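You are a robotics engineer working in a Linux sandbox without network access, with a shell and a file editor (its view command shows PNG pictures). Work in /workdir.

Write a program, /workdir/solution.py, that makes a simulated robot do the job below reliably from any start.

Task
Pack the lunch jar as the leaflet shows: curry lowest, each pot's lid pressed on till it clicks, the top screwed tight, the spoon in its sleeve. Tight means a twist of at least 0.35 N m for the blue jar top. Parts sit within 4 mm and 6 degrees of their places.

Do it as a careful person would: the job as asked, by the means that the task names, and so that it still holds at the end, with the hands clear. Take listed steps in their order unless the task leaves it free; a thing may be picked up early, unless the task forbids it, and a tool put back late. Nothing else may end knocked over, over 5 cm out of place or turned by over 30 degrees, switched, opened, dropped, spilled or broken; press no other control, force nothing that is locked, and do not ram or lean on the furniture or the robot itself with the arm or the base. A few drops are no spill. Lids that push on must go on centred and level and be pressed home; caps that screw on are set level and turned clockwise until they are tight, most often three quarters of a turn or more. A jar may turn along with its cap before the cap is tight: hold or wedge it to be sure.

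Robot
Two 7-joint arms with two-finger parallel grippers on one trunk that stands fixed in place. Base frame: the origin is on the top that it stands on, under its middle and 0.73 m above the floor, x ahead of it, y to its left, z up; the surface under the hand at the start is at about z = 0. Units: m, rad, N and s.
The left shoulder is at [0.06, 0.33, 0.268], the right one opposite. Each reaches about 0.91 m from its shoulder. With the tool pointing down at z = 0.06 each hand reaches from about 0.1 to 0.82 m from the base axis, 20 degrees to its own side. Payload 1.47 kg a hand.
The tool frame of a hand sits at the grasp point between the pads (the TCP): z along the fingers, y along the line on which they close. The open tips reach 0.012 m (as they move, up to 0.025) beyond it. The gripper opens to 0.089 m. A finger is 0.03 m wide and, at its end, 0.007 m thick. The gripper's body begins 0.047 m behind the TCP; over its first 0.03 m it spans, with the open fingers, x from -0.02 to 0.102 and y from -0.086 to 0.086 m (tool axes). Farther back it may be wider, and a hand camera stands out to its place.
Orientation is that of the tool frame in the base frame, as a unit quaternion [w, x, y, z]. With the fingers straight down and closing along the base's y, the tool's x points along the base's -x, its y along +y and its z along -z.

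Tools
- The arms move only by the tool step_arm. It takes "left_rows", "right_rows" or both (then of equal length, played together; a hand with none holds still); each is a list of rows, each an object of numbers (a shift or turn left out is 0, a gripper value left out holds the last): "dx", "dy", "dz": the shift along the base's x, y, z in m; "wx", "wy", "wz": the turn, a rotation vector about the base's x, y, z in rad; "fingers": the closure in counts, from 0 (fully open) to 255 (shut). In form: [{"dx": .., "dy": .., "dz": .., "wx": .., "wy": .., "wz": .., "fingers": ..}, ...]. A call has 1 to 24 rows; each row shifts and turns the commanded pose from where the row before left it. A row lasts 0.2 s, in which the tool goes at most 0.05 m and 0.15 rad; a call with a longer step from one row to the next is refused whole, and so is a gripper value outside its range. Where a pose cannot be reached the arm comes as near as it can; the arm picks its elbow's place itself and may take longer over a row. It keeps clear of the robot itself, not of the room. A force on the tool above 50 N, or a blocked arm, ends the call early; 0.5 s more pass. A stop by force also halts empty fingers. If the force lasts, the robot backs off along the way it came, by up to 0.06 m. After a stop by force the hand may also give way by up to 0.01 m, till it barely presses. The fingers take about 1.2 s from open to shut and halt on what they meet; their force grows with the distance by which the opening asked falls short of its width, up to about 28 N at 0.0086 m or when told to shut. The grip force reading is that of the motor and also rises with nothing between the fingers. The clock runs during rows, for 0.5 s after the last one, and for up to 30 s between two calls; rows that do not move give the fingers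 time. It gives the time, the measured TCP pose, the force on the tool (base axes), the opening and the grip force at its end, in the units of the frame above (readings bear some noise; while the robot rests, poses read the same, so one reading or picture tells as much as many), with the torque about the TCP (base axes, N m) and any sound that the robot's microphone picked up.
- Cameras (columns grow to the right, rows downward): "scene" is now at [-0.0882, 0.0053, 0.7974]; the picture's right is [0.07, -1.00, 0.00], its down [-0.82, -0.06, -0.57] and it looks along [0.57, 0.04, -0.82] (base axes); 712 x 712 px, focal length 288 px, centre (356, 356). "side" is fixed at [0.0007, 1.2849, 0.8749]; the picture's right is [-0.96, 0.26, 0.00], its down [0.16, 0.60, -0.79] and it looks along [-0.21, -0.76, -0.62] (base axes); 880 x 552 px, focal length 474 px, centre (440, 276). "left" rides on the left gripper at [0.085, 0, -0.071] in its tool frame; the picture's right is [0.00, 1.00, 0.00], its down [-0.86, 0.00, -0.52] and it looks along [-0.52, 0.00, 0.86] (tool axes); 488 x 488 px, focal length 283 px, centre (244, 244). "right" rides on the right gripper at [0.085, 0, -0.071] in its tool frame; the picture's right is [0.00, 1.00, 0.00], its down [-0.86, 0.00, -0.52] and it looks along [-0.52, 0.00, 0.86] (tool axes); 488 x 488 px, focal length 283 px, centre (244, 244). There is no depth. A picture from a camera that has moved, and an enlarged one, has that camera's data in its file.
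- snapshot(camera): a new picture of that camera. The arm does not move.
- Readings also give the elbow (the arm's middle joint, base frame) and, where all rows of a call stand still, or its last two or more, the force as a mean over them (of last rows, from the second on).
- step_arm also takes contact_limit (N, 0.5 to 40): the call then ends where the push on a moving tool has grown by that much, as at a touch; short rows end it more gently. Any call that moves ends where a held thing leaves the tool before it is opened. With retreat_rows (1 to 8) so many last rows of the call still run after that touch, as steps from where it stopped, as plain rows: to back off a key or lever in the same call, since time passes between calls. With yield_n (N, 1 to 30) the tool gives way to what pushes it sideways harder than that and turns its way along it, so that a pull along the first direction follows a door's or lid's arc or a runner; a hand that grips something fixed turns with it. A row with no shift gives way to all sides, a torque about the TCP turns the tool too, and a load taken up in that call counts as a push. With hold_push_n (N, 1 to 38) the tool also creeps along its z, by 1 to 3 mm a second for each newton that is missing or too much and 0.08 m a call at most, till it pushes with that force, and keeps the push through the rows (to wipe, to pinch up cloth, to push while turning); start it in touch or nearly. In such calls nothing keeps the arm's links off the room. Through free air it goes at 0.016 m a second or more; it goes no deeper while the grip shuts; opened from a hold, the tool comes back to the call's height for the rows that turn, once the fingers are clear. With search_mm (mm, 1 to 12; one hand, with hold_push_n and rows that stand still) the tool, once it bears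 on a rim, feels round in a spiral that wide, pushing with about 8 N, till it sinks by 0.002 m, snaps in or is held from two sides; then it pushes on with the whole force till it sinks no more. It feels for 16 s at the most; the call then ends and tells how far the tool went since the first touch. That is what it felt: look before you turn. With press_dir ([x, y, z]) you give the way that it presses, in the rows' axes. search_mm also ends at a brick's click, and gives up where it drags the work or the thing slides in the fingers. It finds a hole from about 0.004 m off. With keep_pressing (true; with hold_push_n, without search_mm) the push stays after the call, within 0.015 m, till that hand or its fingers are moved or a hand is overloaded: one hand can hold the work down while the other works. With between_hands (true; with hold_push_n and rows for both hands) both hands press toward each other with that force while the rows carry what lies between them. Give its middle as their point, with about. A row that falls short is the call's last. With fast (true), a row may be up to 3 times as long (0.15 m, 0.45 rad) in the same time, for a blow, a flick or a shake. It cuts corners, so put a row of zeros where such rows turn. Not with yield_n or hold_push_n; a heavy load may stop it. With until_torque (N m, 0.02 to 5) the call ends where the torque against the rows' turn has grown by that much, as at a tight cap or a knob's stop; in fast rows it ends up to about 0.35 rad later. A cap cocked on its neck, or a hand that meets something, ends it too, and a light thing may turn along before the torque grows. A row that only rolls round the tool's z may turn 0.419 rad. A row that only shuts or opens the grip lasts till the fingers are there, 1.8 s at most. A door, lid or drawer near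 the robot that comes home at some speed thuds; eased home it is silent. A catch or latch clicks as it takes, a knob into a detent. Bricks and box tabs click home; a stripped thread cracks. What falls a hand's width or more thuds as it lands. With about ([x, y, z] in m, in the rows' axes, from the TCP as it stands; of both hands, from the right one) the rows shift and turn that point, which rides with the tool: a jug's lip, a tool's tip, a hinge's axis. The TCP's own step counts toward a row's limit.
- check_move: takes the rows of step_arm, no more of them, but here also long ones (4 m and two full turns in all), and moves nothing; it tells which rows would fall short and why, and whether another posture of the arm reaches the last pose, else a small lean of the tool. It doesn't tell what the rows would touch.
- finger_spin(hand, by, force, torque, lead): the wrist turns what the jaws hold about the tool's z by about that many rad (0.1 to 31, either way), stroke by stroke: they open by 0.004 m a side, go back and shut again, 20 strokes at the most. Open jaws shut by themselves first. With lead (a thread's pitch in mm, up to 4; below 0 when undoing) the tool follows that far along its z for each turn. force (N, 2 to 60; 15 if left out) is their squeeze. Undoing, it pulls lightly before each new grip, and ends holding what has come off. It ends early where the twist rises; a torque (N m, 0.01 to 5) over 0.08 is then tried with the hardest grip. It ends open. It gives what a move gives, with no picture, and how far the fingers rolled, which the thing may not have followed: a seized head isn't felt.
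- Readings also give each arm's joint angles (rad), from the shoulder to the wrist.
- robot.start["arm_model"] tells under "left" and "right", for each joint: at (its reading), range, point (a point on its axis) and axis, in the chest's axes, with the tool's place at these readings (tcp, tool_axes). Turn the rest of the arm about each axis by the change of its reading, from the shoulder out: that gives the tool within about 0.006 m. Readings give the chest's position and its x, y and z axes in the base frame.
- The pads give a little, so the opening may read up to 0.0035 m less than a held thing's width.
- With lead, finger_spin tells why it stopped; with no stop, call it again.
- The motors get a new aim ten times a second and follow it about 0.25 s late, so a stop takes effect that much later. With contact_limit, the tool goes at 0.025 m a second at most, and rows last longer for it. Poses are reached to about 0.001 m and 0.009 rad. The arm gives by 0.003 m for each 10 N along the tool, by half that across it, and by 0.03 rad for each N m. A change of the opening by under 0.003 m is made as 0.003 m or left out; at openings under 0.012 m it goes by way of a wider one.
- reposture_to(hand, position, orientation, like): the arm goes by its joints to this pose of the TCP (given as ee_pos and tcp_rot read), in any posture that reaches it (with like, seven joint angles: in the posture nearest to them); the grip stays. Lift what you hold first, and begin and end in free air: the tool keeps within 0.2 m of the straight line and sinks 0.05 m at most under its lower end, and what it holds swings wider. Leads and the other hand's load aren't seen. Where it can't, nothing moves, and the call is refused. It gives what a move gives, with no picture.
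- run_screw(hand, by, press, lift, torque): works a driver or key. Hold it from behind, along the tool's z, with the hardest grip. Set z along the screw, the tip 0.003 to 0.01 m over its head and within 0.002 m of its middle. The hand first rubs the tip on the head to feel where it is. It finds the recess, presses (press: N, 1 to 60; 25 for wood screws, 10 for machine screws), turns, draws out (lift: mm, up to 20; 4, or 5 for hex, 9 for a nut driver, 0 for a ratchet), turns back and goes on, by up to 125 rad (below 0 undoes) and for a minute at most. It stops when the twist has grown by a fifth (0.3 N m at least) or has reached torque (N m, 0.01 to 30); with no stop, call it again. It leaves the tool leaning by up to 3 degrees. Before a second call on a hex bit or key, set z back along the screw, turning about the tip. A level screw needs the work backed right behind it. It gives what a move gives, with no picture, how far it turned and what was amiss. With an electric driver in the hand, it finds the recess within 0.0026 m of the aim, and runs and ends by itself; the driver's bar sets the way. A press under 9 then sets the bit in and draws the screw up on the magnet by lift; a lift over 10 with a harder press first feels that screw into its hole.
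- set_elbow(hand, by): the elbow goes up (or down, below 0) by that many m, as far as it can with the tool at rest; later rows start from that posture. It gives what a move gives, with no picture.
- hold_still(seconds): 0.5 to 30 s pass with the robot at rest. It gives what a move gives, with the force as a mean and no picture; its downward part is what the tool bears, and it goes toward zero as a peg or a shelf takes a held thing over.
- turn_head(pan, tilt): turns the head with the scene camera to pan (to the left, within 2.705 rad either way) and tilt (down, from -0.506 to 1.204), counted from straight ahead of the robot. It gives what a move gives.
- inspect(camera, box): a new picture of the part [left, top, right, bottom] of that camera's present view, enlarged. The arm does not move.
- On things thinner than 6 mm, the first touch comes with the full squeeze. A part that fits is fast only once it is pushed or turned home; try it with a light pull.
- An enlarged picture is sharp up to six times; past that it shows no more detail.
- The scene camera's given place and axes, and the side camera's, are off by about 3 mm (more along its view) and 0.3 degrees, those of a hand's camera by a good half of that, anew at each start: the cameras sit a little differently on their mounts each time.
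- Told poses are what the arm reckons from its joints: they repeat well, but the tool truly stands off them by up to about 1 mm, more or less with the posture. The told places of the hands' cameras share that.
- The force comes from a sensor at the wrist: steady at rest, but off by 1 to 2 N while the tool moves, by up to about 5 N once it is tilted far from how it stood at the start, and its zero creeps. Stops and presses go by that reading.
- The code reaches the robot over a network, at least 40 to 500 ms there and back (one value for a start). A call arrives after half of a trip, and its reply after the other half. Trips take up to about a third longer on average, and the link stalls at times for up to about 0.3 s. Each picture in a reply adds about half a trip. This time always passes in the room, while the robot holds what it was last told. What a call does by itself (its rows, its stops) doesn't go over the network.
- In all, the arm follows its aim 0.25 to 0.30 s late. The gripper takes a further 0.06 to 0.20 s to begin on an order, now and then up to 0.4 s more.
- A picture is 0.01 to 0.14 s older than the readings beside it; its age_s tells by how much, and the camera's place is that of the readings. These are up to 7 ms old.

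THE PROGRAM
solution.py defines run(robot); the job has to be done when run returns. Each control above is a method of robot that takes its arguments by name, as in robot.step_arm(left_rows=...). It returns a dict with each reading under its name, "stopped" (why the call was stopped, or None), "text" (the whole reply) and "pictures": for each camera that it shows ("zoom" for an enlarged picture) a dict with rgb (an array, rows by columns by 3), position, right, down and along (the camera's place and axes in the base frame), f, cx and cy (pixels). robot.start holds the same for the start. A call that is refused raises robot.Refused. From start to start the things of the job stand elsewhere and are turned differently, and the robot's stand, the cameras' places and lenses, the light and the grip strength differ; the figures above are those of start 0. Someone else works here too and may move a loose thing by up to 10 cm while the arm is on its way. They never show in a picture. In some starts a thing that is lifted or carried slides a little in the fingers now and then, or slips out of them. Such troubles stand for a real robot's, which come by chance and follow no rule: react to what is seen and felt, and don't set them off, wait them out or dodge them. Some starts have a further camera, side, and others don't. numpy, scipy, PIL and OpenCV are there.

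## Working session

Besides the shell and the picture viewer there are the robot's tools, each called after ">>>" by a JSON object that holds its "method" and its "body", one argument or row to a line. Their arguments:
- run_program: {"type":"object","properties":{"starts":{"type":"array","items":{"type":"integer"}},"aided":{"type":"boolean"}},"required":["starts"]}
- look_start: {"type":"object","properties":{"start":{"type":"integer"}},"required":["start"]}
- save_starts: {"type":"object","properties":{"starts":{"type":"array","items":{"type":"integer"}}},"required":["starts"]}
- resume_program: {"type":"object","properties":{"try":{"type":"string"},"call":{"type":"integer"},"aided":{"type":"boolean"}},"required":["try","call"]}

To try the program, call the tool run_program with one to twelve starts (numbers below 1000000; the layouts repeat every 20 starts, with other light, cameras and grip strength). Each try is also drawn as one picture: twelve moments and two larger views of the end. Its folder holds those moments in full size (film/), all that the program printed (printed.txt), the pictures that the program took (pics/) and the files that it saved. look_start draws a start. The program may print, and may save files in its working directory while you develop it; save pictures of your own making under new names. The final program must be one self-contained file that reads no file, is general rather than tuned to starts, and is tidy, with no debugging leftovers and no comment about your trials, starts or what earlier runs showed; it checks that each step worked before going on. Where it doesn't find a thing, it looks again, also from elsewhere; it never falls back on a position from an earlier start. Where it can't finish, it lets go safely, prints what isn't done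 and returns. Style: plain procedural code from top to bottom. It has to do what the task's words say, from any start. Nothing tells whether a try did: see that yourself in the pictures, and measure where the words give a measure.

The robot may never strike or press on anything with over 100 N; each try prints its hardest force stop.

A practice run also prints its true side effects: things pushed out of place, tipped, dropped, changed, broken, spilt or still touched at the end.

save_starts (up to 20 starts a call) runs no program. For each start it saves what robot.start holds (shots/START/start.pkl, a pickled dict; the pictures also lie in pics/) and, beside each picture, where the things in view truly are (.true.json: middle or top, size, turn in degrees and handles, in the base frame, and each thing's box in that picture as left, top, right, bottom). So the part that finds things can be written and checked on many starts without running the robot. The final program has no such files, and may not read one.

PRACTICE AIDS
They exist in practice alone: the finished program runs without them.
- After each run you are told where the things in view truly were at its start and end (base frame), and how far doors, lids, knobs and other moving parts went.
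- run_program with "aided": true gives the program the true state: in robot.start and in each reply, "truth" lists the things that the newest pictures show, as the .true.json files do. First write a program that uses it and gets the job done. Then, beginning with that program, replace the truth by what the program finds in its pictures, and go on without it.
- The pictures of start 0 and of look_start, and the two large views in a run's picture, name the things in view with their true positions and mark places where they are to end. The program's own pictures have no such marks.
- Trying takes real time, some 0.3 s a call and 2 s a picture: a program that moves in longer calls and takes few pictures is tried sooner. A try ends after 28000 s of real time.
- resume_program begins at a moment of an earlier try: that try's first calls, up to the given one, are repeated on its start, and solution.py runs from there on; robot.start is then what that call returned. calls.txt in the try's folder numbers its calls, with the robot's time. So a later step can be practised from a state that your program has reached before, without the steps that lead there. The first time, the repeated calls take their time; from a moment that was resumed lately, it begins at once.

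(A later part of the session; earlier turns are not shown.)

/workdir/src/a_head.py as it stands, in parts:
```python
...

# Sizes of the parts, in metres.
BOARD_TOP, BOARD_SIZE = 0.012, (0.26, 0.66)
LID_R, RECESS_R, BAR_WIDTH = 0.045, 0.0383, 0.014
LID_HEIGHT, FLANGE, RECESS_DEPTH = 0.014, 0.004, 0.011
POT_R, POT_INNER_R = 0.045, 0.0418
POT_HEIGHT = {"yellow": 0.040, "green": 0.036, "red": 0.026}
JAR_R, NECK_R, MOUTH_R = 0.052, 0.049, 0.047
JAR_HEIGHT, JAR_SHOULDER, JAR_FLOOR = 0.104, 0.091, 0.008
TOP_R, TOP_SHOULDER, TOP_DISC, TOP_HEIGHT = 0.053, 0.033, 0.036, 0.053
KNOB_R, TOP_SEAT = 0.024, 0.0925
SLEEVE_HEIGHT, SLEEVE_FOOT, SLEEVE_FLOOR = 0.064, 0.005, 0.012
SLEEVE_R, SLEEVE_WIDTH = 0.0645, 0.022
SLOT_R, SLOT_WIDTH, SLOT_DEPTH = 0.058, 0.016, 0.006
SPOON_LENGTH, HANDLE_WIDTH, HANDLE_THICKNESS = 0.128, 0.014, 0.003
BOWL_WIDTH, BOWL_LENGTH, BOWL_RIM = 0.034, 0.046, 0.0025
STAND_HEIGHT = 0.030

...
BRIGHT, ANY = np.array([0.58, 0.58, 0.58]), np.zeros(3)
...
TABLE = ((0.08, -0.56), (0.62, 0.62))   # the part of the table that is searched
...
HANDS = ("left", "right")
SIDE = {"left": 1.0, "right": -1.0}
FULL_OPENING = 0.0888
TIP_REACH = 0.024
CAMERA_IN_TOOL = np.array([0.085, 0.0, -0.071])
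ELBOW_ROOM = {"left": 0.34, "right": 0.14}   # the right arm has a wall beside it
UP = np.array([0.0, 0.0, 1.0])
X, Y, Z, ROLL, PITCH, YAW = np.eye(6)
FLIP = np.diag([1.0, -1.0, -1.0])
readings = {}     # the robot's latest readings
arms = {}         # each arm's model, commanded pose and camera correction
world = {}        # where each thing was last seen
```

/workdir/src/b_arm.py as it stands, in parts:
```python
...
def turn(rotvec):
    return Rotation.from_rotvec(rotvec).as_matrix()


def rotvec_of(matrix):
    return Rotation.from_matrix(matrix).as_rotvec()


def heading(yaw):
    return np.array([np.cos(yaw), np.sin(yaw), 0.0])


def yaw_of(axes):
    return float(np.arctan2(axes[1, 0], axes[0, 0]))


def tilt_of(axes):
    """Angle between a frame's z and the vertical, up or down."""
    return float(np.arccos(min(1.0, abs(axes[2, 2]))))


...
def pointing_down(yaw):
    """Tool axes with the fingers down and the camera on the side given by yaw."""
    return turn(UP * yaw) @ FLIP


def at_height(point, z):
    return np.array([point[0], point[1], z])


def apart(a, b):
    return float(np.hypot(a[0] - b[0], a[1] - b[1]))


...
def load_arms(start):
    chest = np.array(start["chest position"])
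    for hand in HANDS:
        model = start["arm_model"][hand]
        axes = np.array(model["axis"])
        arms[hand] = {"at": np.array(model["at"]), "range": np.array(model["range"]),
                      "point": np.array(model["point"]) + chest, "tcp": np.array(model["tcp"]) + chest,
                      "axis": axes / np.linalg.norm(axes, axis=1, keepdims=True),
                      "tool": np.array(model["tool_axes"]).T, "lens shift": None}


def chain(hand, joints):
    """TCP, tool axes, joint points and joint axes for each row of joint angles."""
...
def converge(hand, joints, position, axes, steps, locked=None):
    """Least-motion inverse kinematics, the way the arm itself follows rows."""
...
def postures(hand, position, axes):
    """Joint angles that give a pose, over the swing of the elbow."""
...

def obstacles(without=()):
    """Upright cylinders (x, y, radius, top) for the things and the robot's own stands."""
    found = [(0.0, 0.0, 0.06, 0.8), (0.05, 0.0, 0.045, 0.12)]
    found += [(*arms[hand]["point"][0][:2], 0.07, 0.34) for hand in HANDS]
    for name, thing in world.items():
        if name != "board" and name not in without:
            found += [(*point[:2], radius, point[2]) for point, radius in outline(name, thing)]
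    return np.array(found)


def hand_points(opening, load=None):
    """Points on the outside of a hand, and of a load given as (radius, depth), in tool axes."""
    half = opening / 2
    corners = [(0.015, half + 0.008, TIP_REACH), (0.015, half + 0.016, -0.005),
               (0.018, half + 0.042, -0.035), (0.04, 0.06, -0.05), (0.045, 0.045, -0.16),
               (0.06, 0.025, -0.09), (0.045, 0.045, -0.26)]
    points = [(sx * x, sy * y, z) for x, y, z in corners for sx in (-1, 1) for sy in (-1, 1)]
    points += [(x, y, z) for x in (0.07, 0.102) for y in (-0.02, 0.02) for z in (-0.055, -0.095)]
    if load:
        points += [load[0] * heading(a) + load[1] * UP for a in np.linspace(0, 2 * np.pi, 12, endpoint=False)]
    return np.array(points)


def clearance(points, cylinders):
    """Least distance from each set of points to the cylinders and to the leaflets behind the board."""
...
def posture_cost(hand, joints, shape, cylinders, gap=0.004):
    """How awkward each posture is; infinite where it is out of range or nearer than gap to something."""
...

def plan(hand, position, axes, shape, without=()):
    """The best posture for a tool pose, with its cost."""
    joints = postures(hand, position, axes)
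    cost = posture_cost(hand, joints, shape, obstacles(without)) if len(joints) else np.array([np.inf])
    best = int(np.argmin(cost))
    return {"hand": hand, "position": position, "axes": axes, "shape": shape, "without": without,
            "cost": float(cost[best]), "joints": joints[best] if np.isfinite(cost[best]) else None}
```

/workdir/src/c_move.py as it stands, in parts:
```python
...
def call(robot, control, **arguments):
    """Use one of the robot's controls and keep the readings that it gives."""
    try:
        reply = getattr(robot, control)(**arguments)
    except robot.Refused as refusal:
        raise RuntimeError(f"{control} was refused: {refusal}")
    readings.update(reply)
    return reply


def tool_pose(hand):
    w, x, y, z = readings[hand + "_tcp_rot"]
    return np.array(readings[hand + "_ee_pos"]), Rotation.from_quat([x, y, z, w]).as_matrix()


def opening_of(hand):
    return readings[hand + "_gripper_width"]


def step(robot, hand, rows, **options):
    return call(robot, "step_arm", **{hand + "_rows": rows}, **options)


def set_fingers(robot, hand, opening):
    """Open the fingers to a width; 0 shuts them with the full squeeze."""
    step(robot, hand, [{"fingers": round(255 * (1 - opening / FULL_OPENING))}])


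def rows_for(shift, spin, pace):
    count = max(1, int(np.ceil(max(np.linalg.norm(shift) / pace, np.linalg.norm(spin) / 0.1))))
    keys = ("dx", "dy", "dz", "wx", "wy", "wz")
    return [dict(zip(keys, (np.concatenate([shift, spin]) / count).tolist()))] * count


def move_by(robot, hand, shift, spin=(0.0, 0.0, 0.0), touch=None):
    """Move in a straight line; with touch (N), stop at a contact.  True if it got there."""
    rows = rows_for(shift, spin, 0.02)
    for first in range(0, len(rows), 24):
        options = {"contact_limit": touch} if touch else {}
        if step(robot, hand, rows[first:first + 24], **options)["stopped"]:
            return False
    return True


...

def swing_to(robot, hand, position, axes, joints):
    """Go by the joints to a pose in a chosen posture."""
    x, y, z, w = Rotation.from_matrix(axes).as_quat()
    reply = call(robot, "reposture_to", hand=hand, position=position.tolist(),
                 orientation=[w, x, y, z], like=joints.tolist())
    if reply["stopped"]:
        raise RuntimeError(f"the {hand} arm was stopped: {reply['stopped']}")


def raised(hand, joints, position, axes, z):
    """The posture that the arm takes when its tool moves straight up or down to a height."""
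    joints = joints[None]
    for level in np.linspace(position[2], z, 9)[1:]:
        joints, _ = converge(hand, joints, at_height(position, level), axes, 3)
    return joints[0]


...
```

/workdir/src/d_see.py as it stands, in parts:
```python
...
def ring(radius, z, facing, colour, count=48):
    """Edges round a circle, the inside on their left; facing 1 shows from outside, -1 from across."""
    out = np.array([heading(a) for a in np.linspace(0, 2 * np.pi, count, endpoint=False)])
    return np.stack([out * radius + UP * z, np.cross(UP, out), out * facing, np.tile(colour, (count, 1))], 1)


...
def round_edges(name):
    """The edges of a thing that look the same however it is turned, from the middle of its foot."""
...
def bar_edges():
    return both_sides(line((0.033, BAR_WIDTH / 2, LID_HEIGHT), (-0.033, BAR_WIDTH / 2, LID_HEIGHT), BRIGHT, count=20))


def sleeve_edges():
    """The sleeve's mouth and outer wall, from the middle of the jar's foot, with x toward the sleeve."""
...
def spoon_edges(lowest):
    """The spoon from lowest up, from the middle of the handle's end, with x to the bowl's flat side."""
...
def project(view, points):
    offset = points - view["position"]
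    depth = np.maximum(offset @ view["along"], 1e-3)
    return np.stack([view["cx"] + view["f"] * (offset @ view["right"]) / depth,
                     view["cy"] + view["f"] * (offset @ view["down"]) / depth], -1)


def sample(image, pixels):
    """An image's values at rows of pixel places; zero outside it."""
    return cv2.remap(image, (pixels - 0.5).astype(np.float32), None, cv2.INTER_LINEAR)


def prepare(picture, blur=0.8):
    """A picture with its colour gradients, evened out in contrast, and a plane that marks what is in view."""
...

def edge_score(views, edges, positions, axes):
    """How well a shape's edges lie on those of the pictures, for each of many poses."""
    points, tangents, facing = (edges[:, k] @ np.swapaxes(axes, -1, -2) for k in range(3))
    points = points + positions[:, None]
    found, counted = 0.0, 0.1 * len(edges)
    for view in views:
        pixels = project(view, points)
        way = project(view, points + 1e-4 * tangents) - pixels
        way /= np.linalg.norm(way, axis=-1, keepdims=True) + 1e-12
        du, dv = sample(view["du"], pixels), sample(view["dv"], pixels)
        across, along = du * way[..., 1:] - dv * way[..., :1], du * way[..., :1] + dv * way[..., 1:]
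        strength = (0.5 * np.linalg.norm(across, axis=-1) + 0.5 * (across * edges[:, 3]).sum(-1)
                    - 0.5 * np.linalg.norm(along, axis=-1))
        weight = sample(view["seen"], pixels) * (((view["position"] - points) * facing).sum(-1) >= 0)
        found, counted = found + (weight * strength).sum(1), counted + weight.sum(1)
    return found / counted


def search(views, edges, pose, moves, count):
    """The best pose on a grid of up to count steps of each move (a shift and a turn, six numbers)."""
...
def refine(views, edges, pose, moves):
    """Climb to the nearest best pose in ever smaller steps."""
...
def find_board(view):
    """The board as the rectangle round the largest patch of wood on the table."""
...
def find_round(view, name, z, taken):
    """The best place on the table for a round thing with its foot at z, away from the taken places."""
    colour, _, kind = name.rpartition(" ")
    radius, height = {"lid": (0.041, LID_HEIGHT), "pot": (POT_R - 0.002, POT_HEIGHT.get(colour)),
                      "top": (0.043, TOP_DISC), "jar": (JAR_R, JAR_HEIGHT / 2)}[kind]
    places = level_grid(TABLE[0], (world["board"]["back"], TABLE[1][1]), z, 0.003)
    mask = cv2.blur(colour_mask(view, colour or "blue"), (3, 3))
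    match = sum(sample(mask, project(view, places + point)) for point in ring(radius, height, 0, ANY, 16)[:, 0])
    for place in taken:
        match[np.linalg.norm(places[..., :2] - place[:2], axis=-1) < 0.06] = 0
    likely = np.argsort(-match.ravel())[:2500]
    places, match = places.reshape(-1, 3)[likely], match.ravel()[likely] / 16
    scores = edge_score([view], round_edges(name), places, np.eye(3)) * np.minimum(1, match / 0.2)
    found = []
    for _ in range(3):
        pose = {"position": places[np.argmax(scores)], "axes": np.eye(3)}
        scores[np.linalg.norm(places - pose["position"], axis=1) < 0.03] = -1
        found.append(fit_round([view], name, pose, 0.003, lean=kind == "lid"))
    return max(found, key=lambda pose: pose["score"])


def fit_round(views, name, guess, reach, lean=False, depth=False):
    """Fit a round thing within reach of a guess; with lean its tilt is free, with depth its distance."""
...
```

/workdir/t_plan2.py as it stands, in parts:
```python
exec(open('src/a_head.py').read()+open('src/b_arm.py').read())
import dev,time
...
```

```bash
cd /workdir && python - <<'EOF'
s=open('src/a_head.py').read()
s=s.replace("STAND_HEIGHT = 0.030","STAND_HEIGHT, STAND_ON_BOARD = 0.030, np.array([0.065, -0.265, BOARD_TOP])\nTIGHTENING = 0.55   # N m, well over the 0.35 that counts as tight")
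s=s.replace("CAMERA_IN_TOOL = np.array([0.085, 0.0, -0.071])\n","")
s=s.replace("arms = {}         # each arm's model, commanded pose and camera correction","arms = {}         # each arm's model, its camera's mounting error and what it holds")
s=s.replace("world = {}        # where each thing was last seen","world = {}        # where each thing that is not held was last seen: the middle of its foot, and its axes\nresting_on = {}   # for each thing that has been put in its place, what it is in or on")
open('src/a_head.py','w').write(s)

s=open('src/b_arm.py').read()
s=s.replace('"tool": np.array(model["tool_axes"]).T, "lens shift": None}','"tool": np.array(model["tool_axes"]).T, "lens error": np.zeros(3), "load": None}')
a=s.index("def obstacles"); b=s.index("def hand_points")
s=s[:a]+'''def cylinders_of(name):
    """A thing as upright cylinders: the middle of each one's top, from the thing's foot, and its radius."""
    colour, _, kind = name.rpartition(" ")
    return {"lid": [(UP * LID_HEIGHT, LID_R)], "pot": [(UP * POT_HEIGHT.get(colour, 0), POT_R)],
            "top": [(UP * TOP_DISC, TOP_R), (UP * TOP_HEIGHT, KNOB_R)],
            "jar": [(UP * JAR_HEIGHT, JAR_R), (np.array([SLOT_R, 0, SLEEVE_HEIGHT]), SLEEVE_WIDTH / 2)],
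            "spoon": [(UP * SPOON_LENGTH, BOWL_WIDTH / 2)], "board": []}[kind]


def obstacles(away_from=None):
    """Upright cylinders (x, y, radius, top) for the robot's own stands and the things, but for those at a place."""
    found = [(0.0, 0.0, 0.06, 0.8), (0.05, 0.0, 0.045, 0.12)]
    found += [(*arms[hand]["point"][0][:2], 0.07, 0.34) for hand in HANDS]
    for name, thing in world.items():
        if away_from is None or apart(thing["position"], away_from) > 0.03:
            for top, radius in cylinders_of(name):
                x, y, z = thing["position"] + thing["axes"] @ top
                found.append((x, y, radius, z))
    return np.array(found)


'''+s[b:]
s=s.replace('''def hand_points(opening, load=None):
    """Points on the outside of a hand, and of a load given as (radius, depth), in tool axes."""''','''def hand_points(opening, load=None):
    """Points on the outside of a hand and of its load, in tool axes."""''')
s=s.replace('''    if load:
        points += [load[0] * heading(a) + load[1] * UP for a in np.linspace(0, 2 * np.pi, 12, endpoint=False)]
    return np.array(points)''','''    return np.vstack([points, load_points(load)]) if load else np.array(points)


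def load_points(load):
    """Points round the top and the foot of a held thing, with the pot that hangs on a closed lid, in tool axes."""
    top, radius = cylinders_of(load["name"])[0]
    foot = LID_HEIGHT - FLANGE - POT_HEIGHT[load["name"].split()[0]] if load["with pot"] else 0.0
    rim = np.array([radius * heading(a) for a in np.linspace(0, 2 * np.pi, 16, endpoint=False)])
    return load["position"] + np.vstack([rim + top, rim + UP * foot]) @ load["axes"].T''')
a=s.index("def plan(")
s=s[:a]+'''def plan(hand, position, axes, shape, target=None):
    """The best posture for a tool pose, with its cost; what stands at the target may be touched."""
    joints = postures(hand, position, axes)
    cost = posture_cost(hand, joints, shape, obstacles(target)) if len(joints) else np.array([np.inf])
    best = int(np.argmin(cost))
    return {"hand": hand, "position": position, "axes": axes, "shape": shape,
            "cost": float(cost[best]), "joints": joints[best] if np.isfinite(cost[best]) else None}


def choose(options, shape, target, purpose):
    """The best plan among tool poses given as (hand, position, axes, extra cost)."""
    plans = [plan(hand, position, axes, shape, target) for hand, position, axes, _ in options]
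    costs = []
    for each, (hand, position, _, extra) in zip(plans, options):
        across = max(0.0, -SIDE[hand] * position[1] - 0.05)
        way = np.abs(each["joints"] - readings[hand + "_joint angles"]).sum() if np.isfinite(each["cost"]) else 0
        costs.append(each["cost"] + extra + 10 * across + 0.1 * way)
    if not np.isfinite(min(costs)):
        raise RuntimeError(f"no hand has room {purpose}")
    best = plans[int(np.argmin(costs))]
    dbg("plan", purpose, best["hand"], round(min(costs), 1), best["joints"].round(2), "tilt %.0f" % np.degrees(tilt_of(best["axes"])))  #D
    return best
'''
open('src/b_arm.py','w').write(s)

s=open('src/c_move.py').read()
a=s.index("def move_by"); b=s.index("def swing_to")
s=s[:a]+'''def move_by(robot, hand, shift, spin=ANY, touch=None, pace=0.02):
    """Move in a straight line; with touch (N), stop at a contact.  True if it got there."""
    rows = rows_for(shift, spin, pace)
    for first in range(0, len(rows), 24):
        options = {"contact_limit": touch} if touch else {}
        if step(robot, hand, rows[first:first + 24], **options)["stopped"]:
            return False
    return True


def move_to(robot, hand, position, axes=None, touch=None, pace=0.02):
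    here, now = tool_pose(hand)
    spin = ANY if axes is None else rotvec_of(axes @ now.T)
    return move_by(robot, hand, position - here, spin, touch, pace)


def go_to(robot, hand, position, axes=None, touch=None):
    """Move in a straight line through what should be free air."""
    if not move_to(robot, hand, position, axes, touch):
        raise RuntimeError(f"the {hand} hand was stopped: {readings['stopped']}")


def rise_to(robot, hand, z):
    """Lift a hand to a height at least; a stop as the fingers leave what they touched is gone on from."""
    for _ in range(3):
        here = tool_pose(hand)[0]
        if here[2] > z - 0.003 or move_to(robot, hand, at_height(here, z)):
            return
    raise RuntimeError(f"the {hand} hand cannot rise: {readings['stopped']}")


'''+s[b:]
a=s.index("def raised")
s=s[:a]+'''def followed(hand, joints, first, last, axes):
    """The postures that the arm takes as its tool moves along a straight line."""
    way = [np.array(joints)]
    for position in np.linspace(first, last, 9)[1:]:
        way.append(converge(hand, way[-1][None], position, axes, 3)[0][0])
    return np.array(way)


def travel(robot, goal, least, back=0.0):
    """Bring a hand over a planned pose, or back from there, at the lowest clear height from least up."""
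    hand, axes = goal["hand"], goal["axes"]
    for other in HANDS:
        if other != hand:
            park(robot, other)
    here, now = tool_pose(hand)
    for z in np.arange(least, 0.42, 0.015):
        over = at_height(goal["position"], z)
        place = over - back * heading(yaw_of(axes))
        first = followed(hand, readings[hand + "_joint angles"], here, at_height(here, max(z, here[2])), now)[-1]
        last = followed(hand, followed(hand, goal["joints"], goal["position"], over, axes)[-1], over, place, axes)
        tcp, tool, _, _ = chain(hand, np.vstack([np.linspace(first, last[-1], 30), last]))
        if clearance(tcp[:, None] + goal["shape"] @ tool.transpose(0, 2, 1), obstacles()).min() > 0.018:
            break
    else:
        raise RuntimeError(f"the {hand} hand has no clear way")
    if z > here[2] + 0.003:
        go_to(robot, hand, at_height(here, z))
    swing_to(robot, hand, place, axes, last[-1])


def park(robot, hand):
    """Hold a hand high on its own side, out of the other's way and of the head camera's view."""
    place = at_height(arms[hand]["point"][0] + [0.24, SIDE[hand] * ELBOW_ROOM[hand] * 0.4, 0.0], 0.60)
    if np.linalg.norm(tool_pose(hand)[0] - place) > 0.01:
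        goal = plan(hand, place, pointing_down(-SIDE[hand] * np.pi / 2), hand_points(FULL_OPENING))
        rise_to(robot, hand, 0.26)
        swing_to(robot, hand, place, goal["axes"], goal["joints"])
'''
s=s.replace('''    readings.update(reply)
    return reply''','''    readings.update(reply)
    trace(control, arguments, reply)  #D
    return reply''')
open('src/c_move.py','w').write(s)

s=open('src/d_see.py').read()
s=s.replace('''    return max(found, key=lambda pose: pose["score"])
''','''        rim = found[-1]["position"] + ring(radius, height, 0, ANY)[:, 0] @ found[-1]["axes"].T
        found[-1]["score"] *= min(1, sample(mask, project(view, rim[None])).mean() / 0.25)
    return max(found, key=lambda pose: pose["score"])
''')
s=s.replace('''def edge_score(''','''def hide(view, points):
    """Mark what lies behind the hull of some points as out of view."""
    hull = cv2.convexHull(project(view, points).astype(np.int32))
    cv2.fillConvexPoly(view["seen"], hull, 0)
    cv2.polylines(view["seen"], [hull], True, 0, 7)


def edge_score(''')
open('src/d_see.py','w').write(s)
EOF
cat > src/e_look.py <<'EOF'


# ---------------------------------------------------------------- looking

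def enlarged(robot, camera, view, points):
    """A new picture of the part of a camera's view that holds some points."""
    pixels = project(view, points)
    size = view["rgb"].shape[1::-1]
    box = [*np.clip(pixels.min(0) - 8, 0, size), *np.clip(pixels.max(0) + 8, 0, size)]
    return call(robot, "inspect", camera=camera, box=[int(edge) for edge in box])["pictures"]["zoom"]


def hand_view(hand, picture, blur=0.8):
    """A hand camera's picture, with the camera where it truly sits and the fingers marked."""
    position, axes = tool_pose(hand)
    view = prepare(picture, blur)
    view["position"] = view["position"] - axes @ arms[hand]["lens error"]
    half = opening_of(hand) / 2
    for side in (1, -1):
        for part in (FINGER[:4], FINGER[2:]):
            hide(view, position + np.array([(x * width, side * (half + y), z) for width, y, z in part
                                            for x in (1, -1)]) @ axes.T)
    return view


def look(robot, hand):
    return hand_view(hand, call(robot, "snapshot", camera=hand)["pictures"][hand])


def look_closer(robot, hand, view, points):
    return hand_view(hand, enlarged(robot, hand, view, points), 1.0)


def shift_stack(name, position):
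    """Note a thing's new place, and that of what is in it or on it."""
    shift = position - world[name]["position"]
    world[name] = {**world[name], "position": position}
    for other, base in resting_on.items():
        if base == name and other in world:
            shift_stack(other, world[other]["position"] + shift)


def note_place(name, pose):
    """Note where a thing was seen; what is fixed to it or stands in it has moved with it."""
    lowest = name
    while lowest in resting_on:
        lowest = resting_on[lowest]
    shift = pose["position"] - world[name]["position"]
    if lowest != name and np.linalg.norm(shift) > 0.008:
        shift_stack(lowest, world[lowest]["position"] + at_height(shift, 0.0))
    shift_stack(name, pose["position"])
    world[name]["axes"] = pose["axes"]


def measure(view, name, reach=0.015):
    """Measure a round thing that should be near where it was last seen."""
    known = world[name]
    free = name.endswith("lid")
    pose = fit_round([view], name, {"position": known["position"], "axes": np.eye(3)}, reach, free, free)
    dbg("measure", name, fmt(pose), "moved", ((pose["position"] - known["position"]) * 1000).round(1), truth_of(name, pose))  #D
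    if pose["score"] < 0.5 or pose.get("bar", 1.0) < 0.5:
        raise RuntimeError(f"the {name} is not where it was")
    if not free:
        pose["axes"] = known["axes"]
    elif tilt_of(pose["axes"]) < 0.06:
        pose["axes"] = turn(UP * yaw_of(pose["axes"]))
    note_place(name, pose)
    return pose


def measure_load(hand, view):
    """Measure how a held lid or top sits in the fingers, and mark what it hides."""
    load = arms[hand]["load"]
    position, axes = tool_pose(hand)
    edges = round_edges(load["name"])
    if load["name"].endswith("lid"):
        edges = np.concatenate([edges, bar_edges()])
    x, y, z = (np.append(axis, ANY) for axis in axes.T)
    pitch, roll = np.append(ANY, axes[:, 1]), np.append(ANY, axes[:, 0])
    pose = {"position": position + axes @ load["position"], "axes": axes @ load["axes"]}
    pose = search([view], edges, pose, [0.0012 * x, 0.001 * z, 0.035 * pitch], 7)
    pose = refine([view], edges, pose, [0.001 * x, 0.001 * y, 0.001 * z, 0.02 * pitch, 0.01 * roll])
    load.update(position=(pose["position"] - position) @ axes, axes=axes.T @ pose["axes"])
    dbg("load", load["name"], "%.2f" % pose["score"], (load["position"] * 1000).round(1), "tilt", np.degrees(load["axes"][:2, 2]).round(1), "w", opening_of(hand), truth_of(load["name"], pose))  #D
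    if pose["score"] < 0.5:
        raise RuntimeError(f"the {load['name']} is not in the fingers")
    hide(view, position + load_points(load) @ axes.T)


def survey(robot):
    """Find the board and every thing that stands on its own, with the head camera."""
    for hand in HANDS:
        park(robot, hand)
    call(robot, "turn_head", pan=0.0, tilt=1.1)
    whole = prepare(call(robot, "snapshot", camera="scene")["pictures"]["scene"])
    corners = np.array([(x, y, 0.0) for x, _ in TABLE for _, y in TABLE])
    view = prepare(enlarged(robot, "scene", whole, corners), 1.0)
    board = find_board(view)
    if board is None or board["score"] < 0.3:
        raise RuntimeError("the board is not to be seen")
    world["board"] = {**board, "back": board["position"][0] + BOARD_SIZE[0] / 2 + 0.03}
    if "spoon" not in world:
        world["spoon"] = {"position": board["position"] + board["axes"] @ STAND_ON_BOARD,
                          "axes": board["axes"] @ turn(-UP * np.pi / 2)}
    missing = find_things(view, [name for name in ROUND_THINGS if name not in resting_on], [])
    for hand in sorted(HANDS, key=lambda hand: "red lid" in missing and hand == "left"):
        if missing:
            place = board["position"] + [-0.03, SIDE[hand] * 0.24, 0.36]
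            goal = plan(hand, place, pointing_down(-SIDE[hand] * 0.8), hand_points(FULL_OPENING))
            set_fingers(robot, hand, FULL_OPENING)
            travel(robot, goal, place[2])
            taken = [world[name]["position"] for name in ROUND_THINGS if name in world and name not in missing]
            missing = find_things(look(robot, hand), missing, taken)
    if missing:
        raise RuntimeError("not found: " + ", ".join(missing))


def find_things(view, names, taken):
    """Note where things are in a picture, and give the names of those that it does not show."""
    missing = []
    for name in names:
        pose = find_round(view, name, BOARD_TOP, taken)
        dbg("found", name, fmt(pose), truth_of(name, pose))  #D
        if pose["score"] < (0.7 if name.endswith("lid") else 0.45):
            missing.append(name)
            continue
        taken = taken + [pose["position"]]
        world.setdefault(name, pose)
        note_place(name, pose if name.endswith("lid") else {**pose, "axes": world[name]["axes"]})
    return missing


def calibrate(robot, hand):
    """Find how a hand's camera sits, and which way the sleeve points, from three views round the jar."""
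    jar = world["jar"]
    over = jar["position"] + UP * (JAR_HEIGHT + 0.1)
    goal = choose([(hand, over, pointing_down(yaw), 0) for yaw in np.arange(6)], hand_points(0.034), None,
                  "over the jar")
    set_fingers(robot, hand, 0.034)
    views, rows, places = [], [], []
    for roll in (-2.1, 0.0, 2.1):
        goal["joints"][6] = roll
        goal["axes"] = pointing_down(yaw_of(chain(hand, goal["joints"][None])[1][0]))
        travel(robot, goal, over[2])
        views.append(look(robot, hand))
        pose = fit_round(views[-1:], "jar", jar, 0.018, depth=True)
        if pose["score"] < 0.5:
            raise RuntimeError("the jar is not where it was")
        rows.append(np.hstack([np.eye(3)[:, :2], tool_pose(hand)[1]]))
        places.append(pose["position"] - UP * BOARD_TOP)
    solved = np.linalg.lstsq(np.vstack(rows), np.concatenate(places), rcond=None)[0]
    dbg("calibrate", hand, (solved * 1000).round(1), "res %.2f" % (1000 * np.abs(np.vstack(rows) @ solved - np.concatenate(places)).max()))  #D
    if np.abs(np.vstack(rows) @ solved - np.concatenate(places)).max() > 0.0015:
        raise RuntimeError("the views of the jar do not agree")
    arms[hand]["lens error"] = arms[hand]["lens error"] + solved[2:]
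    for view, row in zip(views, rows):
        view["position"] = view["position"] - row[:, 2:] @ solved[2:]
    pose = search(views, sleeve_edges(), {**jar, "position": at_height(solved, BOARD_TOP)}, [0.015 * YAW], 210)
    dbg("sleeve", fmt(pose), truth_of("jar", pose))  #D
    note_place("jar", pose)
EOF
cat > src/f_act.py <<'EOF'


# ---------------------------------------------------------------- handling

def weight_on(robot, hand):
    """The downward pull on a hand at rest, from the sensor's own zero."""
    return -call(robot, "hold_still", seconds=0.5)[hand + "_mean force"][2]


def facing(down, toward):
    """Tool axes with the fingers along one direction and the camera's side nearest to another."""
    x = toward - down * (toward @ down)
    x /= np.linalg.norm(x)
    return np.column_stack([x, np.cross(down, x), down])


def lid_grip(lid, axes, depth):
    """Where the TCP goes for the fingertips to be a depth into a lid's recess."""
    lean = np.abs(lid["axes"][:, 2] @ axes)
    tips = lid["position"] + lid["axes"][:, 2] * (LID_HEIGHT - depth + 0.015 * lean[0] + 0.02 * lean[1])
    return tips - axes[:, 2] * TIP_REACH


def lid_options(name, depth, most_lean):
    """Tool poses astride a lid's bar: square to the lid or, at a cost, leaning clear of an arm's stand."""
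    lid = world[name]
    normal, bar = lid["axes"][:, 2], lid["axes"][:, 0]
    shoulder = min((arms[hand]["point"][0] for hand in HANDS), key=lambda point: apart(point, lid["position"]))
    away = at_height(lid["position"] - shoulder, 0.0) / apart(shoulder, lid["position"])
    uprights = [normal] + [turn(np.cross(UP, away) * lean) @ UP for lean in (0.0, 0.09, 0.18, 0.26)
                           if lean <= most_lean]
    options = []
    for upright in uprights:
        for sense in (1, -1):
            axes = facing(-upright, sense * bar)
            lean = np.abs(normal @ axes)
            options += [(hand, lid_grip(lid, axes, depth), axes, 25 * lean[0] + 40 * lean[1]) for hand in HANDS]
    return options


def reach_lid(robot, name, opening, depth, most_lean=0.3):
    """Bring open fingers down astride a lid's bar, looking twice on the way.  Gives the hand."""
    for height in (0.09, 0.09, 0.09):
        goal = choose(lid_options(name, depth, most_lean), hand_points(opening), world[name]["position"],
                      f"at the {name}")
        hand = goal["hand"]
        travel(robot, goal, goal["position"][2] + height)
        set_fingers(robot, hand, opening)
        before = world[name]["axes"]
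        lid = measure(look(robot, hand), name)
        if abs(lid["axes"][:, 0] @ before[:, 0]) > 0.97 and lid["axes"][:, 2] @ before[:, 2] > 0.99:
            break
    else:
        raise RuntimeError(f"the {name} keeps changing")
    for height in (0.035, 0.0):
        axes = facing(goal["axes"][:, 2], lid["axes"][:, 0] * np.sign(lid["axes"][:, 0] @ goal["axes"][:, 0]))
        position = lid_grip(lid, axes, depth)
        if height:
            go_to(robot, hand, position - axes[:, 2] * height, axes, touch=6)
            lid = measure(look(robot, hand), name, 0.004)
        else:
            move_to(robot, hand, position, axes, touch=3, pace=0.003)
    if np.linalg.norm(tool_pose(hand)[0] - position) > 0.004:
        raise RuntimeError(f"the fingers met something at the {name}")
    return hand


def grip(robot, hand, name, width, with_pot=False):
    """Shut the fingers on a thing and note how it sits in them."""
    set_fingers(robot, hand, 0.0)
    if abs(opening_of(hand) - width) > 0.004:
        raise RuntimeError(f"the fingers did not close on the {name}")
    position, axes = tool_pose(hand)
    thing = world.pop(name)
    if with_pot:
        del world[resting_on[name]]
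    else:
        resting_on.pop(name, None)
    arms[hand]["load"] = {"name": name, "with pot": with_pot, "width": opening_of(hand),
                          "position": (thing["position"] - position) @ axes, "axes": axes.T @ thing["axes"]}


def release(robot, hand, opening):
    """Open the fingers and note where what they held now stands."""
    load, (position, axes) = arms[hand]["load"], tool_pose(hand)
    arms[hand]["load"] = None
    world[load["name"]] = {"position": position + axes @ load["position"], "axes": axes @ load["axes"]}
    if load["with pot"]:
        below = LID_HEIGHT - FLANGE - POT_HEIGHT[load["name"].split()[0]]
        world[resting_on[load["name"]]] = {"position": world[load["name"]]["position"] + UP * below, "axes": np.eye(3)}
    set_fingers(robot, hand, opening)


def holding_pose(hand, position, yaw):
    """The tool pose that puts a hand's load level at a place."""
    load = arms[hand]["load"]
    axes = turn(UP * yaw) @ load["axes"].T
    return position - axes @ load["position"], axes


def plan_placing(hand, target, position, yaws):
    """The plan that sets a hand's load at a place, turned by one of the yaws (each with its cost)."""
    options = [(hand, *holding_pose(hand, position, yaw), cost) for yaw, cost in yaws]
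    load = arms[hand]["load"]
    goal = choose(options, hand_points(load["width"], load), world[target]["position"], f"at the {target}")
    return goal, yaw_of(goal["axes"] @ load["axes"])


def bring_over(robot, hand, target, seat, entry, yaws):
    """Hold a round load level just over a round target.

    Seat and entry are the heights of the load's foot over the target's foot when it is home and when it
    first comes level with the target's rim.  Gives the yaw that the load is held at.
    """
    goal, yaw = plan_placing(hand, target, world[target]["position"] + UP * seat, yaws)
    travel(robot, goal, goal["position"][2] + entry - seat + 0.045, back=0.05)
    view = look(robot, hand)
    measure_load(hand, view)
    measure(view, target)
    for _ in range(3):
        position, axes = holding_pose(hand, world[target]["position"] + UP * (entry + 0.012), yaw)
        if apart(position, tool_pose(hand)[0]) > 0.005:
            go_to(robot, hand, at_height(position, tool_pose(hand)[0][2]), axes)
        go_to(robot, hand, position, axes, touch=6)
        view = look(robot, hand)
        measure_load(hand, view)
        still = refine([view], round_edges(target), world[target], [0.0005 * X, 0.0005 * Y])
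        dbg("still", target, fmt(still), ((still["position"] - world[target]["position"]) * 1000).round(1))  #D
        if still["score"] < 0.2:
            raise RuntimeError(f"the {target} is not where it was")
        position, axes = holding_pose(hand, world[target]["position"] + UP * (entry + 0.012), yaw)
        if apart(position, tool_pose(hand)[0]) < 0.0015 and axes[:, 2] @ tool_pose(hand)[1][:, 2] > np.cos(0.03):
            return yaw
    raise RuntimeError(f"the {arms[hand]['load']['name']} does not stay put in the fingers")


def lower_load(robot, hand, position, yaw, touch, pace):
    """Lower a load toward a place till it touches.  Gives how far its foot is still over that place."""
    goal, axes = holding_pose(hand, position, yaw)
    move_to(robot, hand, goal, axes, touch, pace)
    return tool_pose(hand)[0][2] - goal[2]


def weigh_and_lift(robot, hand):
    """Lift what was just gripped clear of its rest, and give its weight."""
    rise = tool_pose(hand)[0] + UP * 0.025
    go_to(robot, hand, rise)
    return weight_on(robot, hand)


# ---------------------------------------------------------------- the steps of the job

ANY_YAW = [(yaw, 0.0) for yaw in np.arange(12) * np.pi / 6]


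def set_lid(robot, colour):
    """Take a lid by its bar and let it settle into its pot."""
    lid, pot = colour + " lid", colour + " pot"
    hand = reach_lid(robot, lid, 0.034, 0.009)
    grip(robot, hand, lid, BAR_WIDTH)
    go_to(robot, hand, tool_pose(hand)[0] + UP * 0.03)
    measure_load(hand, look(robot, hand))
    seat = POT_HEIGHT[colour] + FLANGE - LID_HEIGHT
    yaw = bring_over(robot, hand, pot, seat, POT_HEIGHT[colour], ANY_YAW)
    short = lower_load(robot, hand, world[pot]["position"] + UP * seat, yaw, 2, 0.0015)
    dbg("lid short", round(short, 4), readings["stopped"])  #D
    if short > 0.013:
        raise RuntimeError(f"the {lid} met something over its pot")
    release(robot, hand, 0.028)
    world[lid] = {"position": world[pot]["position"] + UP * (seat + 0.002), "axes": turn(UP * yaw)}
    resting_on[lid] = pot
    rise_to(robot, hand, tool_pose(hand)[0][2] + 0.04)


def press_lid(robot, colour):
    """Press a lid home with both fingertips till it clicks."""
    lid = colour + " lid"
    hand = reach_lid(robot, lid, 0.028, RECESS_DEPTH, most_lean=0.0)
    for force in (20, 28):
        clicked = "snap" in step(robot, hand, [{}] * 8, hold_push_n=force, yield_n=1)["text"]
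        if clicked:
            break
    rise_to(robot, hand, tool_pose(hand)[0][2] + 0.04)
    if not clicked:
        raise RuntimeError(f"the {lid} did not click")


def stow_pot(robot, colour):
    """Carry a closed pot by its lid's bar and stand it in the jar."""
    lid, pot = colour + " lid", colour + " pot"
    hand = reach_lid(robot, lid, 0.03, 0.0075, most_lean=0.1)
    empty = weight_on(robot, hand)
    grip(robot, hand, lid, BAR_WIDTH, with_pot=True)
    go_to(robot, hand, tool_pose(hand)[0] + UP * 0.03)
    weight = weight_on(robot, hand) - empty
    dbg("weight", weight)  #D
    measure_load(hand, look(robot, hand))
    hang = POT_HEIGHT[colour] + FLANGE - LID_HEIGHT
    floor = JAR_FLOOR + sum(POT_HEIGHT[each] + FLANGE for each in ORDER[:ORDER.index(colour)])
    sleeve = yaw_of(world["jar"]["axes"])
    yaws = [(sleeve, 0.0), (sleeve + np.pi, 0.0)] + [(yaw, 50.0) for yaw, _ in ANY_YAW]
    yaw = bring_over(robot, hand, "jar", floor + hang, JAR_HEIGHT + hang, yaws)
    home = world["jar"]["position"] + UP * (floor + hang)
    lowest = max(home[2] - 0.002, holding_pose(hand, home, yaw)[0][2] * 0 + home[2] + 0.083 - holding_pose(hand, home, yaw)[0][2])
    if lower_load(robot, hand, at_height(home, lowest + 0.008), yaw, 4, 0.004) > 0.003:
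        raise RuntimeError(f"the {pot} caught in the jar")
    short = lower_load(robot, hand, at_height(home, lowest), yaw, 2, 0.001)
    dbg("pot short", round(short, 4), tool_pose(hand)[0], readings["stopped"])  #D
    release(robot, hand, 0.019)
    resting_on[pot] = "jar"
    rise_to(robot, hand, BOARD_TOP + JAR_HEIGHT + 0.07)


def reach_top(robot, hand_options, roll=None):
    """Bring open fingers down round the top's knob, looking twice on the way.  Gives the hand."""
    reach = UP * (TOP_DISC + 0.0245)
    options = [(hand, world["top"]["position"] + reach, pointing_down(yaw), 0) for hand in hand_options
               for yaw, _ in ANY_YAW]
    goal = choose(options, hand_points(0.066), world["top"]["position"], "at the top")
    hand = goal["hand"]
    if roll is not None:
        goal["joints"][6] = roll
        goal["axes"] = pointing_down(yaw_of(chain(hand, goal["joints"][None])[1][0]))
    travel(robot, goal, goal["position"][2] + 0.09)
    set_fingers(robot, hand, 0.066)
    measure(look(robot, hand), "top")
    go_to(robot, hand, world["top"]["position"] + reach + UP * 0.045, goal["axes"], touch=6)
    measure(look(robot, hand), "top", 0.004)
    move_to(robot, hand, world["top"]["position"] + reach, goal["axes"], touch=4, pace=0.004)
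    if np.linalg.norm(tool_pose(hand)[0] - world["top"]["position"] - reach) > 0.004:
        raise RuntimeError("the fingers met something at the top")
    return hand


def set_top(robot):
    """Take the top by its knob and stand it level on the jar's neck."""
    hand = reach_top(robot, HANDS)
    grip(robot, hand, "top", 2 * KNOB_R)
    go_to(robot, hand, tool_pose(hand)[0] + UP * 0.03)
    measure_load(hand, look(robot, hand))
    stack = JAR_FLOOR + sum(POT_HEIGHT.values()) + 3 * FLANGE
    yaw = bring_over(robot, hand, "jar", TOP_START, stack, ANY_YAW)
    home = world["jar"]["position"] + UP * TOP_START
    lower_load(robot, hand, home + UP * 0.008, yaw, 4, 0.004)
    short = lower_load(robot, hand, home - UP * 0.003, yaw, 2.5, 0.001) - 0.003
    dbg("top short", round(short, 4), tool_pose(hand)[0], readings["stopped"])  #D
    if short > 0.0025:
        raise RuntimeError("the top caught over the jar's neck")
    release(robot, hand, 0.066)
    resting_on["top"] = "jar"
    rise_to(robot, hand, tool_pose(hand)[0][2] + 0.04)


def screw_top(robot):
    """Turn the top clockwise, stroke by stroke, till the wrist reads a tight twist."""
    hand = reach_top(robot, HANDS, roll=2.2)
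    axis, axes = tool_pose(hand)
    for _ in range(8):
        free = readings[hand + "_torque"][2]
        set_fingers(robot, hand, 0.0)
        if abs(opening_of(hand) - 2 * KNOB_R) > 0.004:
            raise RuntimeError("the fingers did not close on the top's knob")
        first = yaw_of(tool_pose(hand)[1])
        step(robot, hand, [{"wz": -0.15}] * 24, hold_push_n=6, until_torque=0.2)
        twist = readings[hand + "_torque"][2] - free
        dbg("stroke", tool_pose(hand)[0], round(twist, 2), readings["stopped"])  #D
        for _ in range(5):
            if not 0.2 < twist < TIGHTENING:
                break
            more = min(0.2, (TIGHTENING + 0.05 - twist) / 1.5)
            step(robot, hand, [{"wz": -more / 3}] * 3 + [{}] * 2, hold_push_n=12)
            twist = readings[hand + "_torque"][2] - free
            dbg("twist", tool_pose(hand)[0], round(twist, 2), readings["stopped"])  #D
        z = tool_pose(hand)[0][2]
        turned = (first - yaw_of(tool_pose(hand)[1]) + 0.3) % (2 * np.pi) - 0.3
        set_fingers(robot, hand, 0.064)
        if twist >= TIGHTENING:
            break
        move_to(robot, hand, at_height(axis, z))
        step(robot, hand, [{"wz": turned / 12}] * 12)
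        move_to(robot, hand, at_height(axis, z), axes)
    rise_to(robot, hand, z + 0.05)
    world["top"]["position"] = world["top"]["position"] + UP * (z - axis[2])
    if twist < TIGHTENING:
        raise RuntimeError("the top did not get tight")


def measure_held_spoon(robot, hand):
    """Measure how the spoon hangs in the fingers.  Gives the enlarged picture."""
    load, (position, axes) = arms[hand]["load"], tool_pose(hand)
    view = look_closer(robot, hand, look(robot, hand), position + np.array(
        [(x, y, z) for x in (-0.03, 0.02) for y in (-0.025, 0.025) for z in (-0.005, 0.18)]) @ axes.T)
    x, y, z = (np.append(axis, ANY) for axis in axes.T)
    pose = {"position": position + axes @ load["position"], "axes": axes @ load["axes"]}
    swings = [np.append(np.cross(axis, pose["position"] - position), axis) for axis in axes.T[:2]]
    pose = search([view], spoon_edges(0.0), pose, [0.0007 * y, 0.006 * swings[0], 0.008 * swings[1], 0.0012 * z], 4)
    pose = refine([view], spoon_edges(0.0), pose, [0.0005 * x, 0.0005 * y, 0.0005 * z, *(0.004 * np.array(swings))])
    load.update(position=(pose["position"] - position) @ axes, axes=axes.T @ pose["axes"])
    dbg("load spoon", "%.2f" % pose["score"], (load["position"] * 1000).round(1), "tilt", np.degrees(load["axes"][:2, 2]).round(1), "w", opening_of(hand), truth_of("spoon", pose))  #D
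    if pose["score"] < 0.3:
        raise RuntimeError("the spoon is not in the fingers")
    hide(view, pose["position"] + spoon_edges(0.0)[:, 0] @ pose["axes"].T)
    return view


def sheathe_spoon(robot):
    """Take the spoon by the edges of its bowl and lower its handle into the sleeve."""
    grasp = np.array([0.011, 0.0, SPOON_LENGTH - 0.016])
    spoon = world["spoon"]
    options = [(hand, spoon["position"] + spoon["axes"] @ grasp, spoon["axes"] @ FLIP, 0) for hand in HANDS]
    goal = choose(options, hand_points(0.056), spoon["position"], "at the spoon")
    hand = goal["hand"]
    travel(robot, goal, goal["position"][2] + 0.065)
    set_fingers(robot, hand, 0.056)
    for height in (0.035, 0.0):
        view = look(robot, hand)
        spoon = search([view], spoon_edges(STAND_HEIGHT), spoon, [0.001 * X, 0.001 * Y], 15)
        spoon = refine([view], spoon_edges(STAND_HEIGHT), spoon, [0.001 * X, 0.001 * Y])
        dbg("spoon", fmt(spoon), truth_of("spoon", spoon))  #D
        if spoon["score"] < 0.3:
            raise RuntimeError("the spoon is not in its stand")
        go_to(robot, hand, spoon["position"] + spoon["axes"] @ grasp + UP * height, spoon["axes"] @ FLIP, touch=4)
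    world["spoon"] = spoon
    grip(robot, hand, "spoon", BOWL_WIDTH)
    go_to(robot, hand, tool_pose(hand)[0] + UP * (STAND_HEIGHT + 0.015), touch=8)
    measure_held_spoon(robot, hand)
    jar = world["jar"]
    home = jar["position"] + jar["axes"] @ [SLOT_R, 0, SLEEVE_FLOOR]
    goal, yaw = plan_placing(hand, "jar", home, [(yaw_of(jar["axes"]), 0)])
    travel(robot, goal, goal["position"][2] + SLEEVE_HEIGHT)
    for _ in range(6):
        mouth = jar["position"] + jar["axes"] @ [SLOT_R, 0, SLEEVE_HEIGHT]
        position, axes = holding_pose(hand, mouth + UP * 0.012, yaw_of(jar["axes"]))
        go_to(robot, hand, position, axes, touch=3)
        view = measure_held_spoon(robot, hand)
        jar = search([view], sleeve_edges(), jar, [0.0005 * X, 0.0005 * Y], 12)
        jar = refine([view], sleeve_edges(), jar, [0.0005 * X, 0.0005 * Y])
        dbg("sleeve", fmt(jar), truth_of("jar", jar))  #D
        mouth = jar["position"] + jar["axes"] @ [SLOT_R, 0, SLEEVE_HEIGHT]
        if apart(holding_pose(hand, mouth, yaw)[0], tool_pose(hand)[0]) > 0.002:
            continue
        move_to(robot, hand, *holding_pose(hand, mouth + UP * 0.003, yaw), touch=2, pace=0.003)
        dbg("off", ((tool_pose(hand)[0] - holding_pose(hand, mouth, yaw)[0]) @ jar["axes"] * 1000).round(1))  #D
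        if lower_load(robot, hand, mouth - UP * 0.008, yaw, 1.5, 0.001) < 0.003:
            break
    else:
        raise RuntimeError("the spoon does not go into the sleeve")
    short = lower_load(robot, hand, at_height(mouth, home[2] + 0.001), yaw, 3, 0.003)
    dbg("spoon short", round(short, 4), tool_pose(hand)[0], readings["stopped"])  #D
    release(robot, hand, 0.05)
    resting_on["spoon"] = "jar"
    rise_to(robot, hand, 0.22)


def run(robot):
    readings.update(robot.start)
    load_arms(robot.start)
    begin(robot)  #D
    try:
        survey(robot)
        for hand in ("right", "left"):
            calibrate(robot, hand)
        for colour in ORDER:
            set_lid(robot, colour)
            press_lid(robot, colour)
            stow_pot(robot, colour)
        set_top(robot)
        screw_top(robot)
        sheathe_spoon(robot)
        for hand in HANDS:
            park(robot, hand)
    except RuntimeError as trouble:
        print("TROUBLE", trouble)
        call(robot, "snapshot", camera="scene")
EOF
cat > src/z_debug.py <<'EOF'


TRUTH = {}
TNAME = {'yellow lid':'yellow pot lid','green lid':'green pot lid','red lid':'red pot lid','yellow pot':'yellow curry pot','green pot':'green rice pot','red pot':'red relish pot','jar':'lunch jar','top':'blue jar top','spoon':'lunch spoon'}
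NCALL = [0]
LOG = []
def begin(robot):
    np.set_printoptions(precision=4, suppress=True, linewidth=200)
def dbg(*a):
    line = ' '.join(str(x) for x in ('%d %.0fs' % (NCALL[0], readings.get('time_s', 0)),) + a)
    with open('log.txt', 'a') as f: f.write(line + '\n')
def fmt(p):
    return '%s yaw %.1f tilt %.1f score %.2f%s' % (p['position'].round(4), np.degrees(yaw_of(p['axes'])), np.degrees(tilt_of(p['axes'])), p.get('score', 0), ' bar %.2f' % p['bar'] if 'bar' in p else '')
def truth_of(name, p):
    t = TRUTH.get(TNAME[name])
    if not t: return ''
    half = {'lid': .007, 'top': .0265, 'spoon': .064, 'jar': .052}.get(name.split()[-1]) or POT_HEIGHT[name.split()[0]] / 2
    c = p['position'] + p['axes'][:, 2] * half
    if name == 'jar': c = c + 0.007 * heading(np.radians(t['yaw']))
    if name == 'spoon': c = c - 0.001 * p['axes'][:, 0]
    return '| err %s true yaw %d tilt %d' % (((c - t['centre']) * 1000).round(1), t['yaw'], t['tilt'])
def trace(control, arguments, reply):
    NCALL[0] += 1
    if reply.get('pictures'):
        TRUTH.clear()
        for t in reply.get('truth') or []:
            if 'size' in t: TRUTH[t['name']] = t
        import pickle
        with open('pics.pkl', 'ab') as f:
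            pickle.dump(dict(n=NCALL[0], readings={k: v for k, v in readings.items() if k not in ('pictures', 'arm_model')}, world={k: dict(v) for k, v in world.items()},
                             arms={h: dict(lens=arms[h]['lens error'], load=dict(arms[h]['load']) if arms[h]['load'] else None) for h in HANDS}, camera=arguments.get('camera'), pic=list(reply['pictures'].values())[0]), f)
    extra = [l for l in reply['text'].split('\n') if l.startswith(('heard', 'stopped'))]
    if extra:
        h = 'left' if 'left_rows' in arguments or arguments.get('hand') == 'left' else 'right'
        dbg('  ', control, [e[:90] for e in extra], reply[h + '_ee_pos'], reply[h + '_wrist_force'])
EOF
python - <<'EOF'
s=open('/workdir/src/a_head.py').read()
s=s.replace("KNOB_R, TOP_SEAT = 0.024, 0.0925","KNOB_R, TOP_START, TOP_SEAT = 0.024, 0.100, 0.0925")
s=s.replace("# Sizes of the parts",'''ORDER = ("yellow", "green", "red")   # curry, rice, relish
ROUND_THINGS = ("jar", "top", "green lid", "red lid", "yellow lid", "green pot", "red pot", "yellow pot")

# Sizes of the parts''')
s=s.replace("ELBOW_ROOM",'''FINGER = [(0.015, 0.0, TIP_REACH), (0.015, 0.008, TIP_REACH), (0.018, 0.0, -0.012), (0.018, 0.018, -0.012),
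          (0.02, 0.0, -0.047), (0.02, 0.055, -0.047)]   # half width, way out from the pad, z
ELBOW_ROOM''')
open('/workdir/src/a_head.py','w').write(s)
EOF
cat > build.sh <<'EOF'
#!/bin/bash
# build.sh [final]
cd /workdir
if [ "$1" = final ]; then cat src/[a-g]_*.py | grep -v '#D$' > solution.py; else cat src/[a-g]_*.py src/z_debug.py > solution.py; fi
python -c "import solution" && wc -l solution.py
EOF
chmod +x build.sh; ./build.sh
```

```text
1146 solution.py
```

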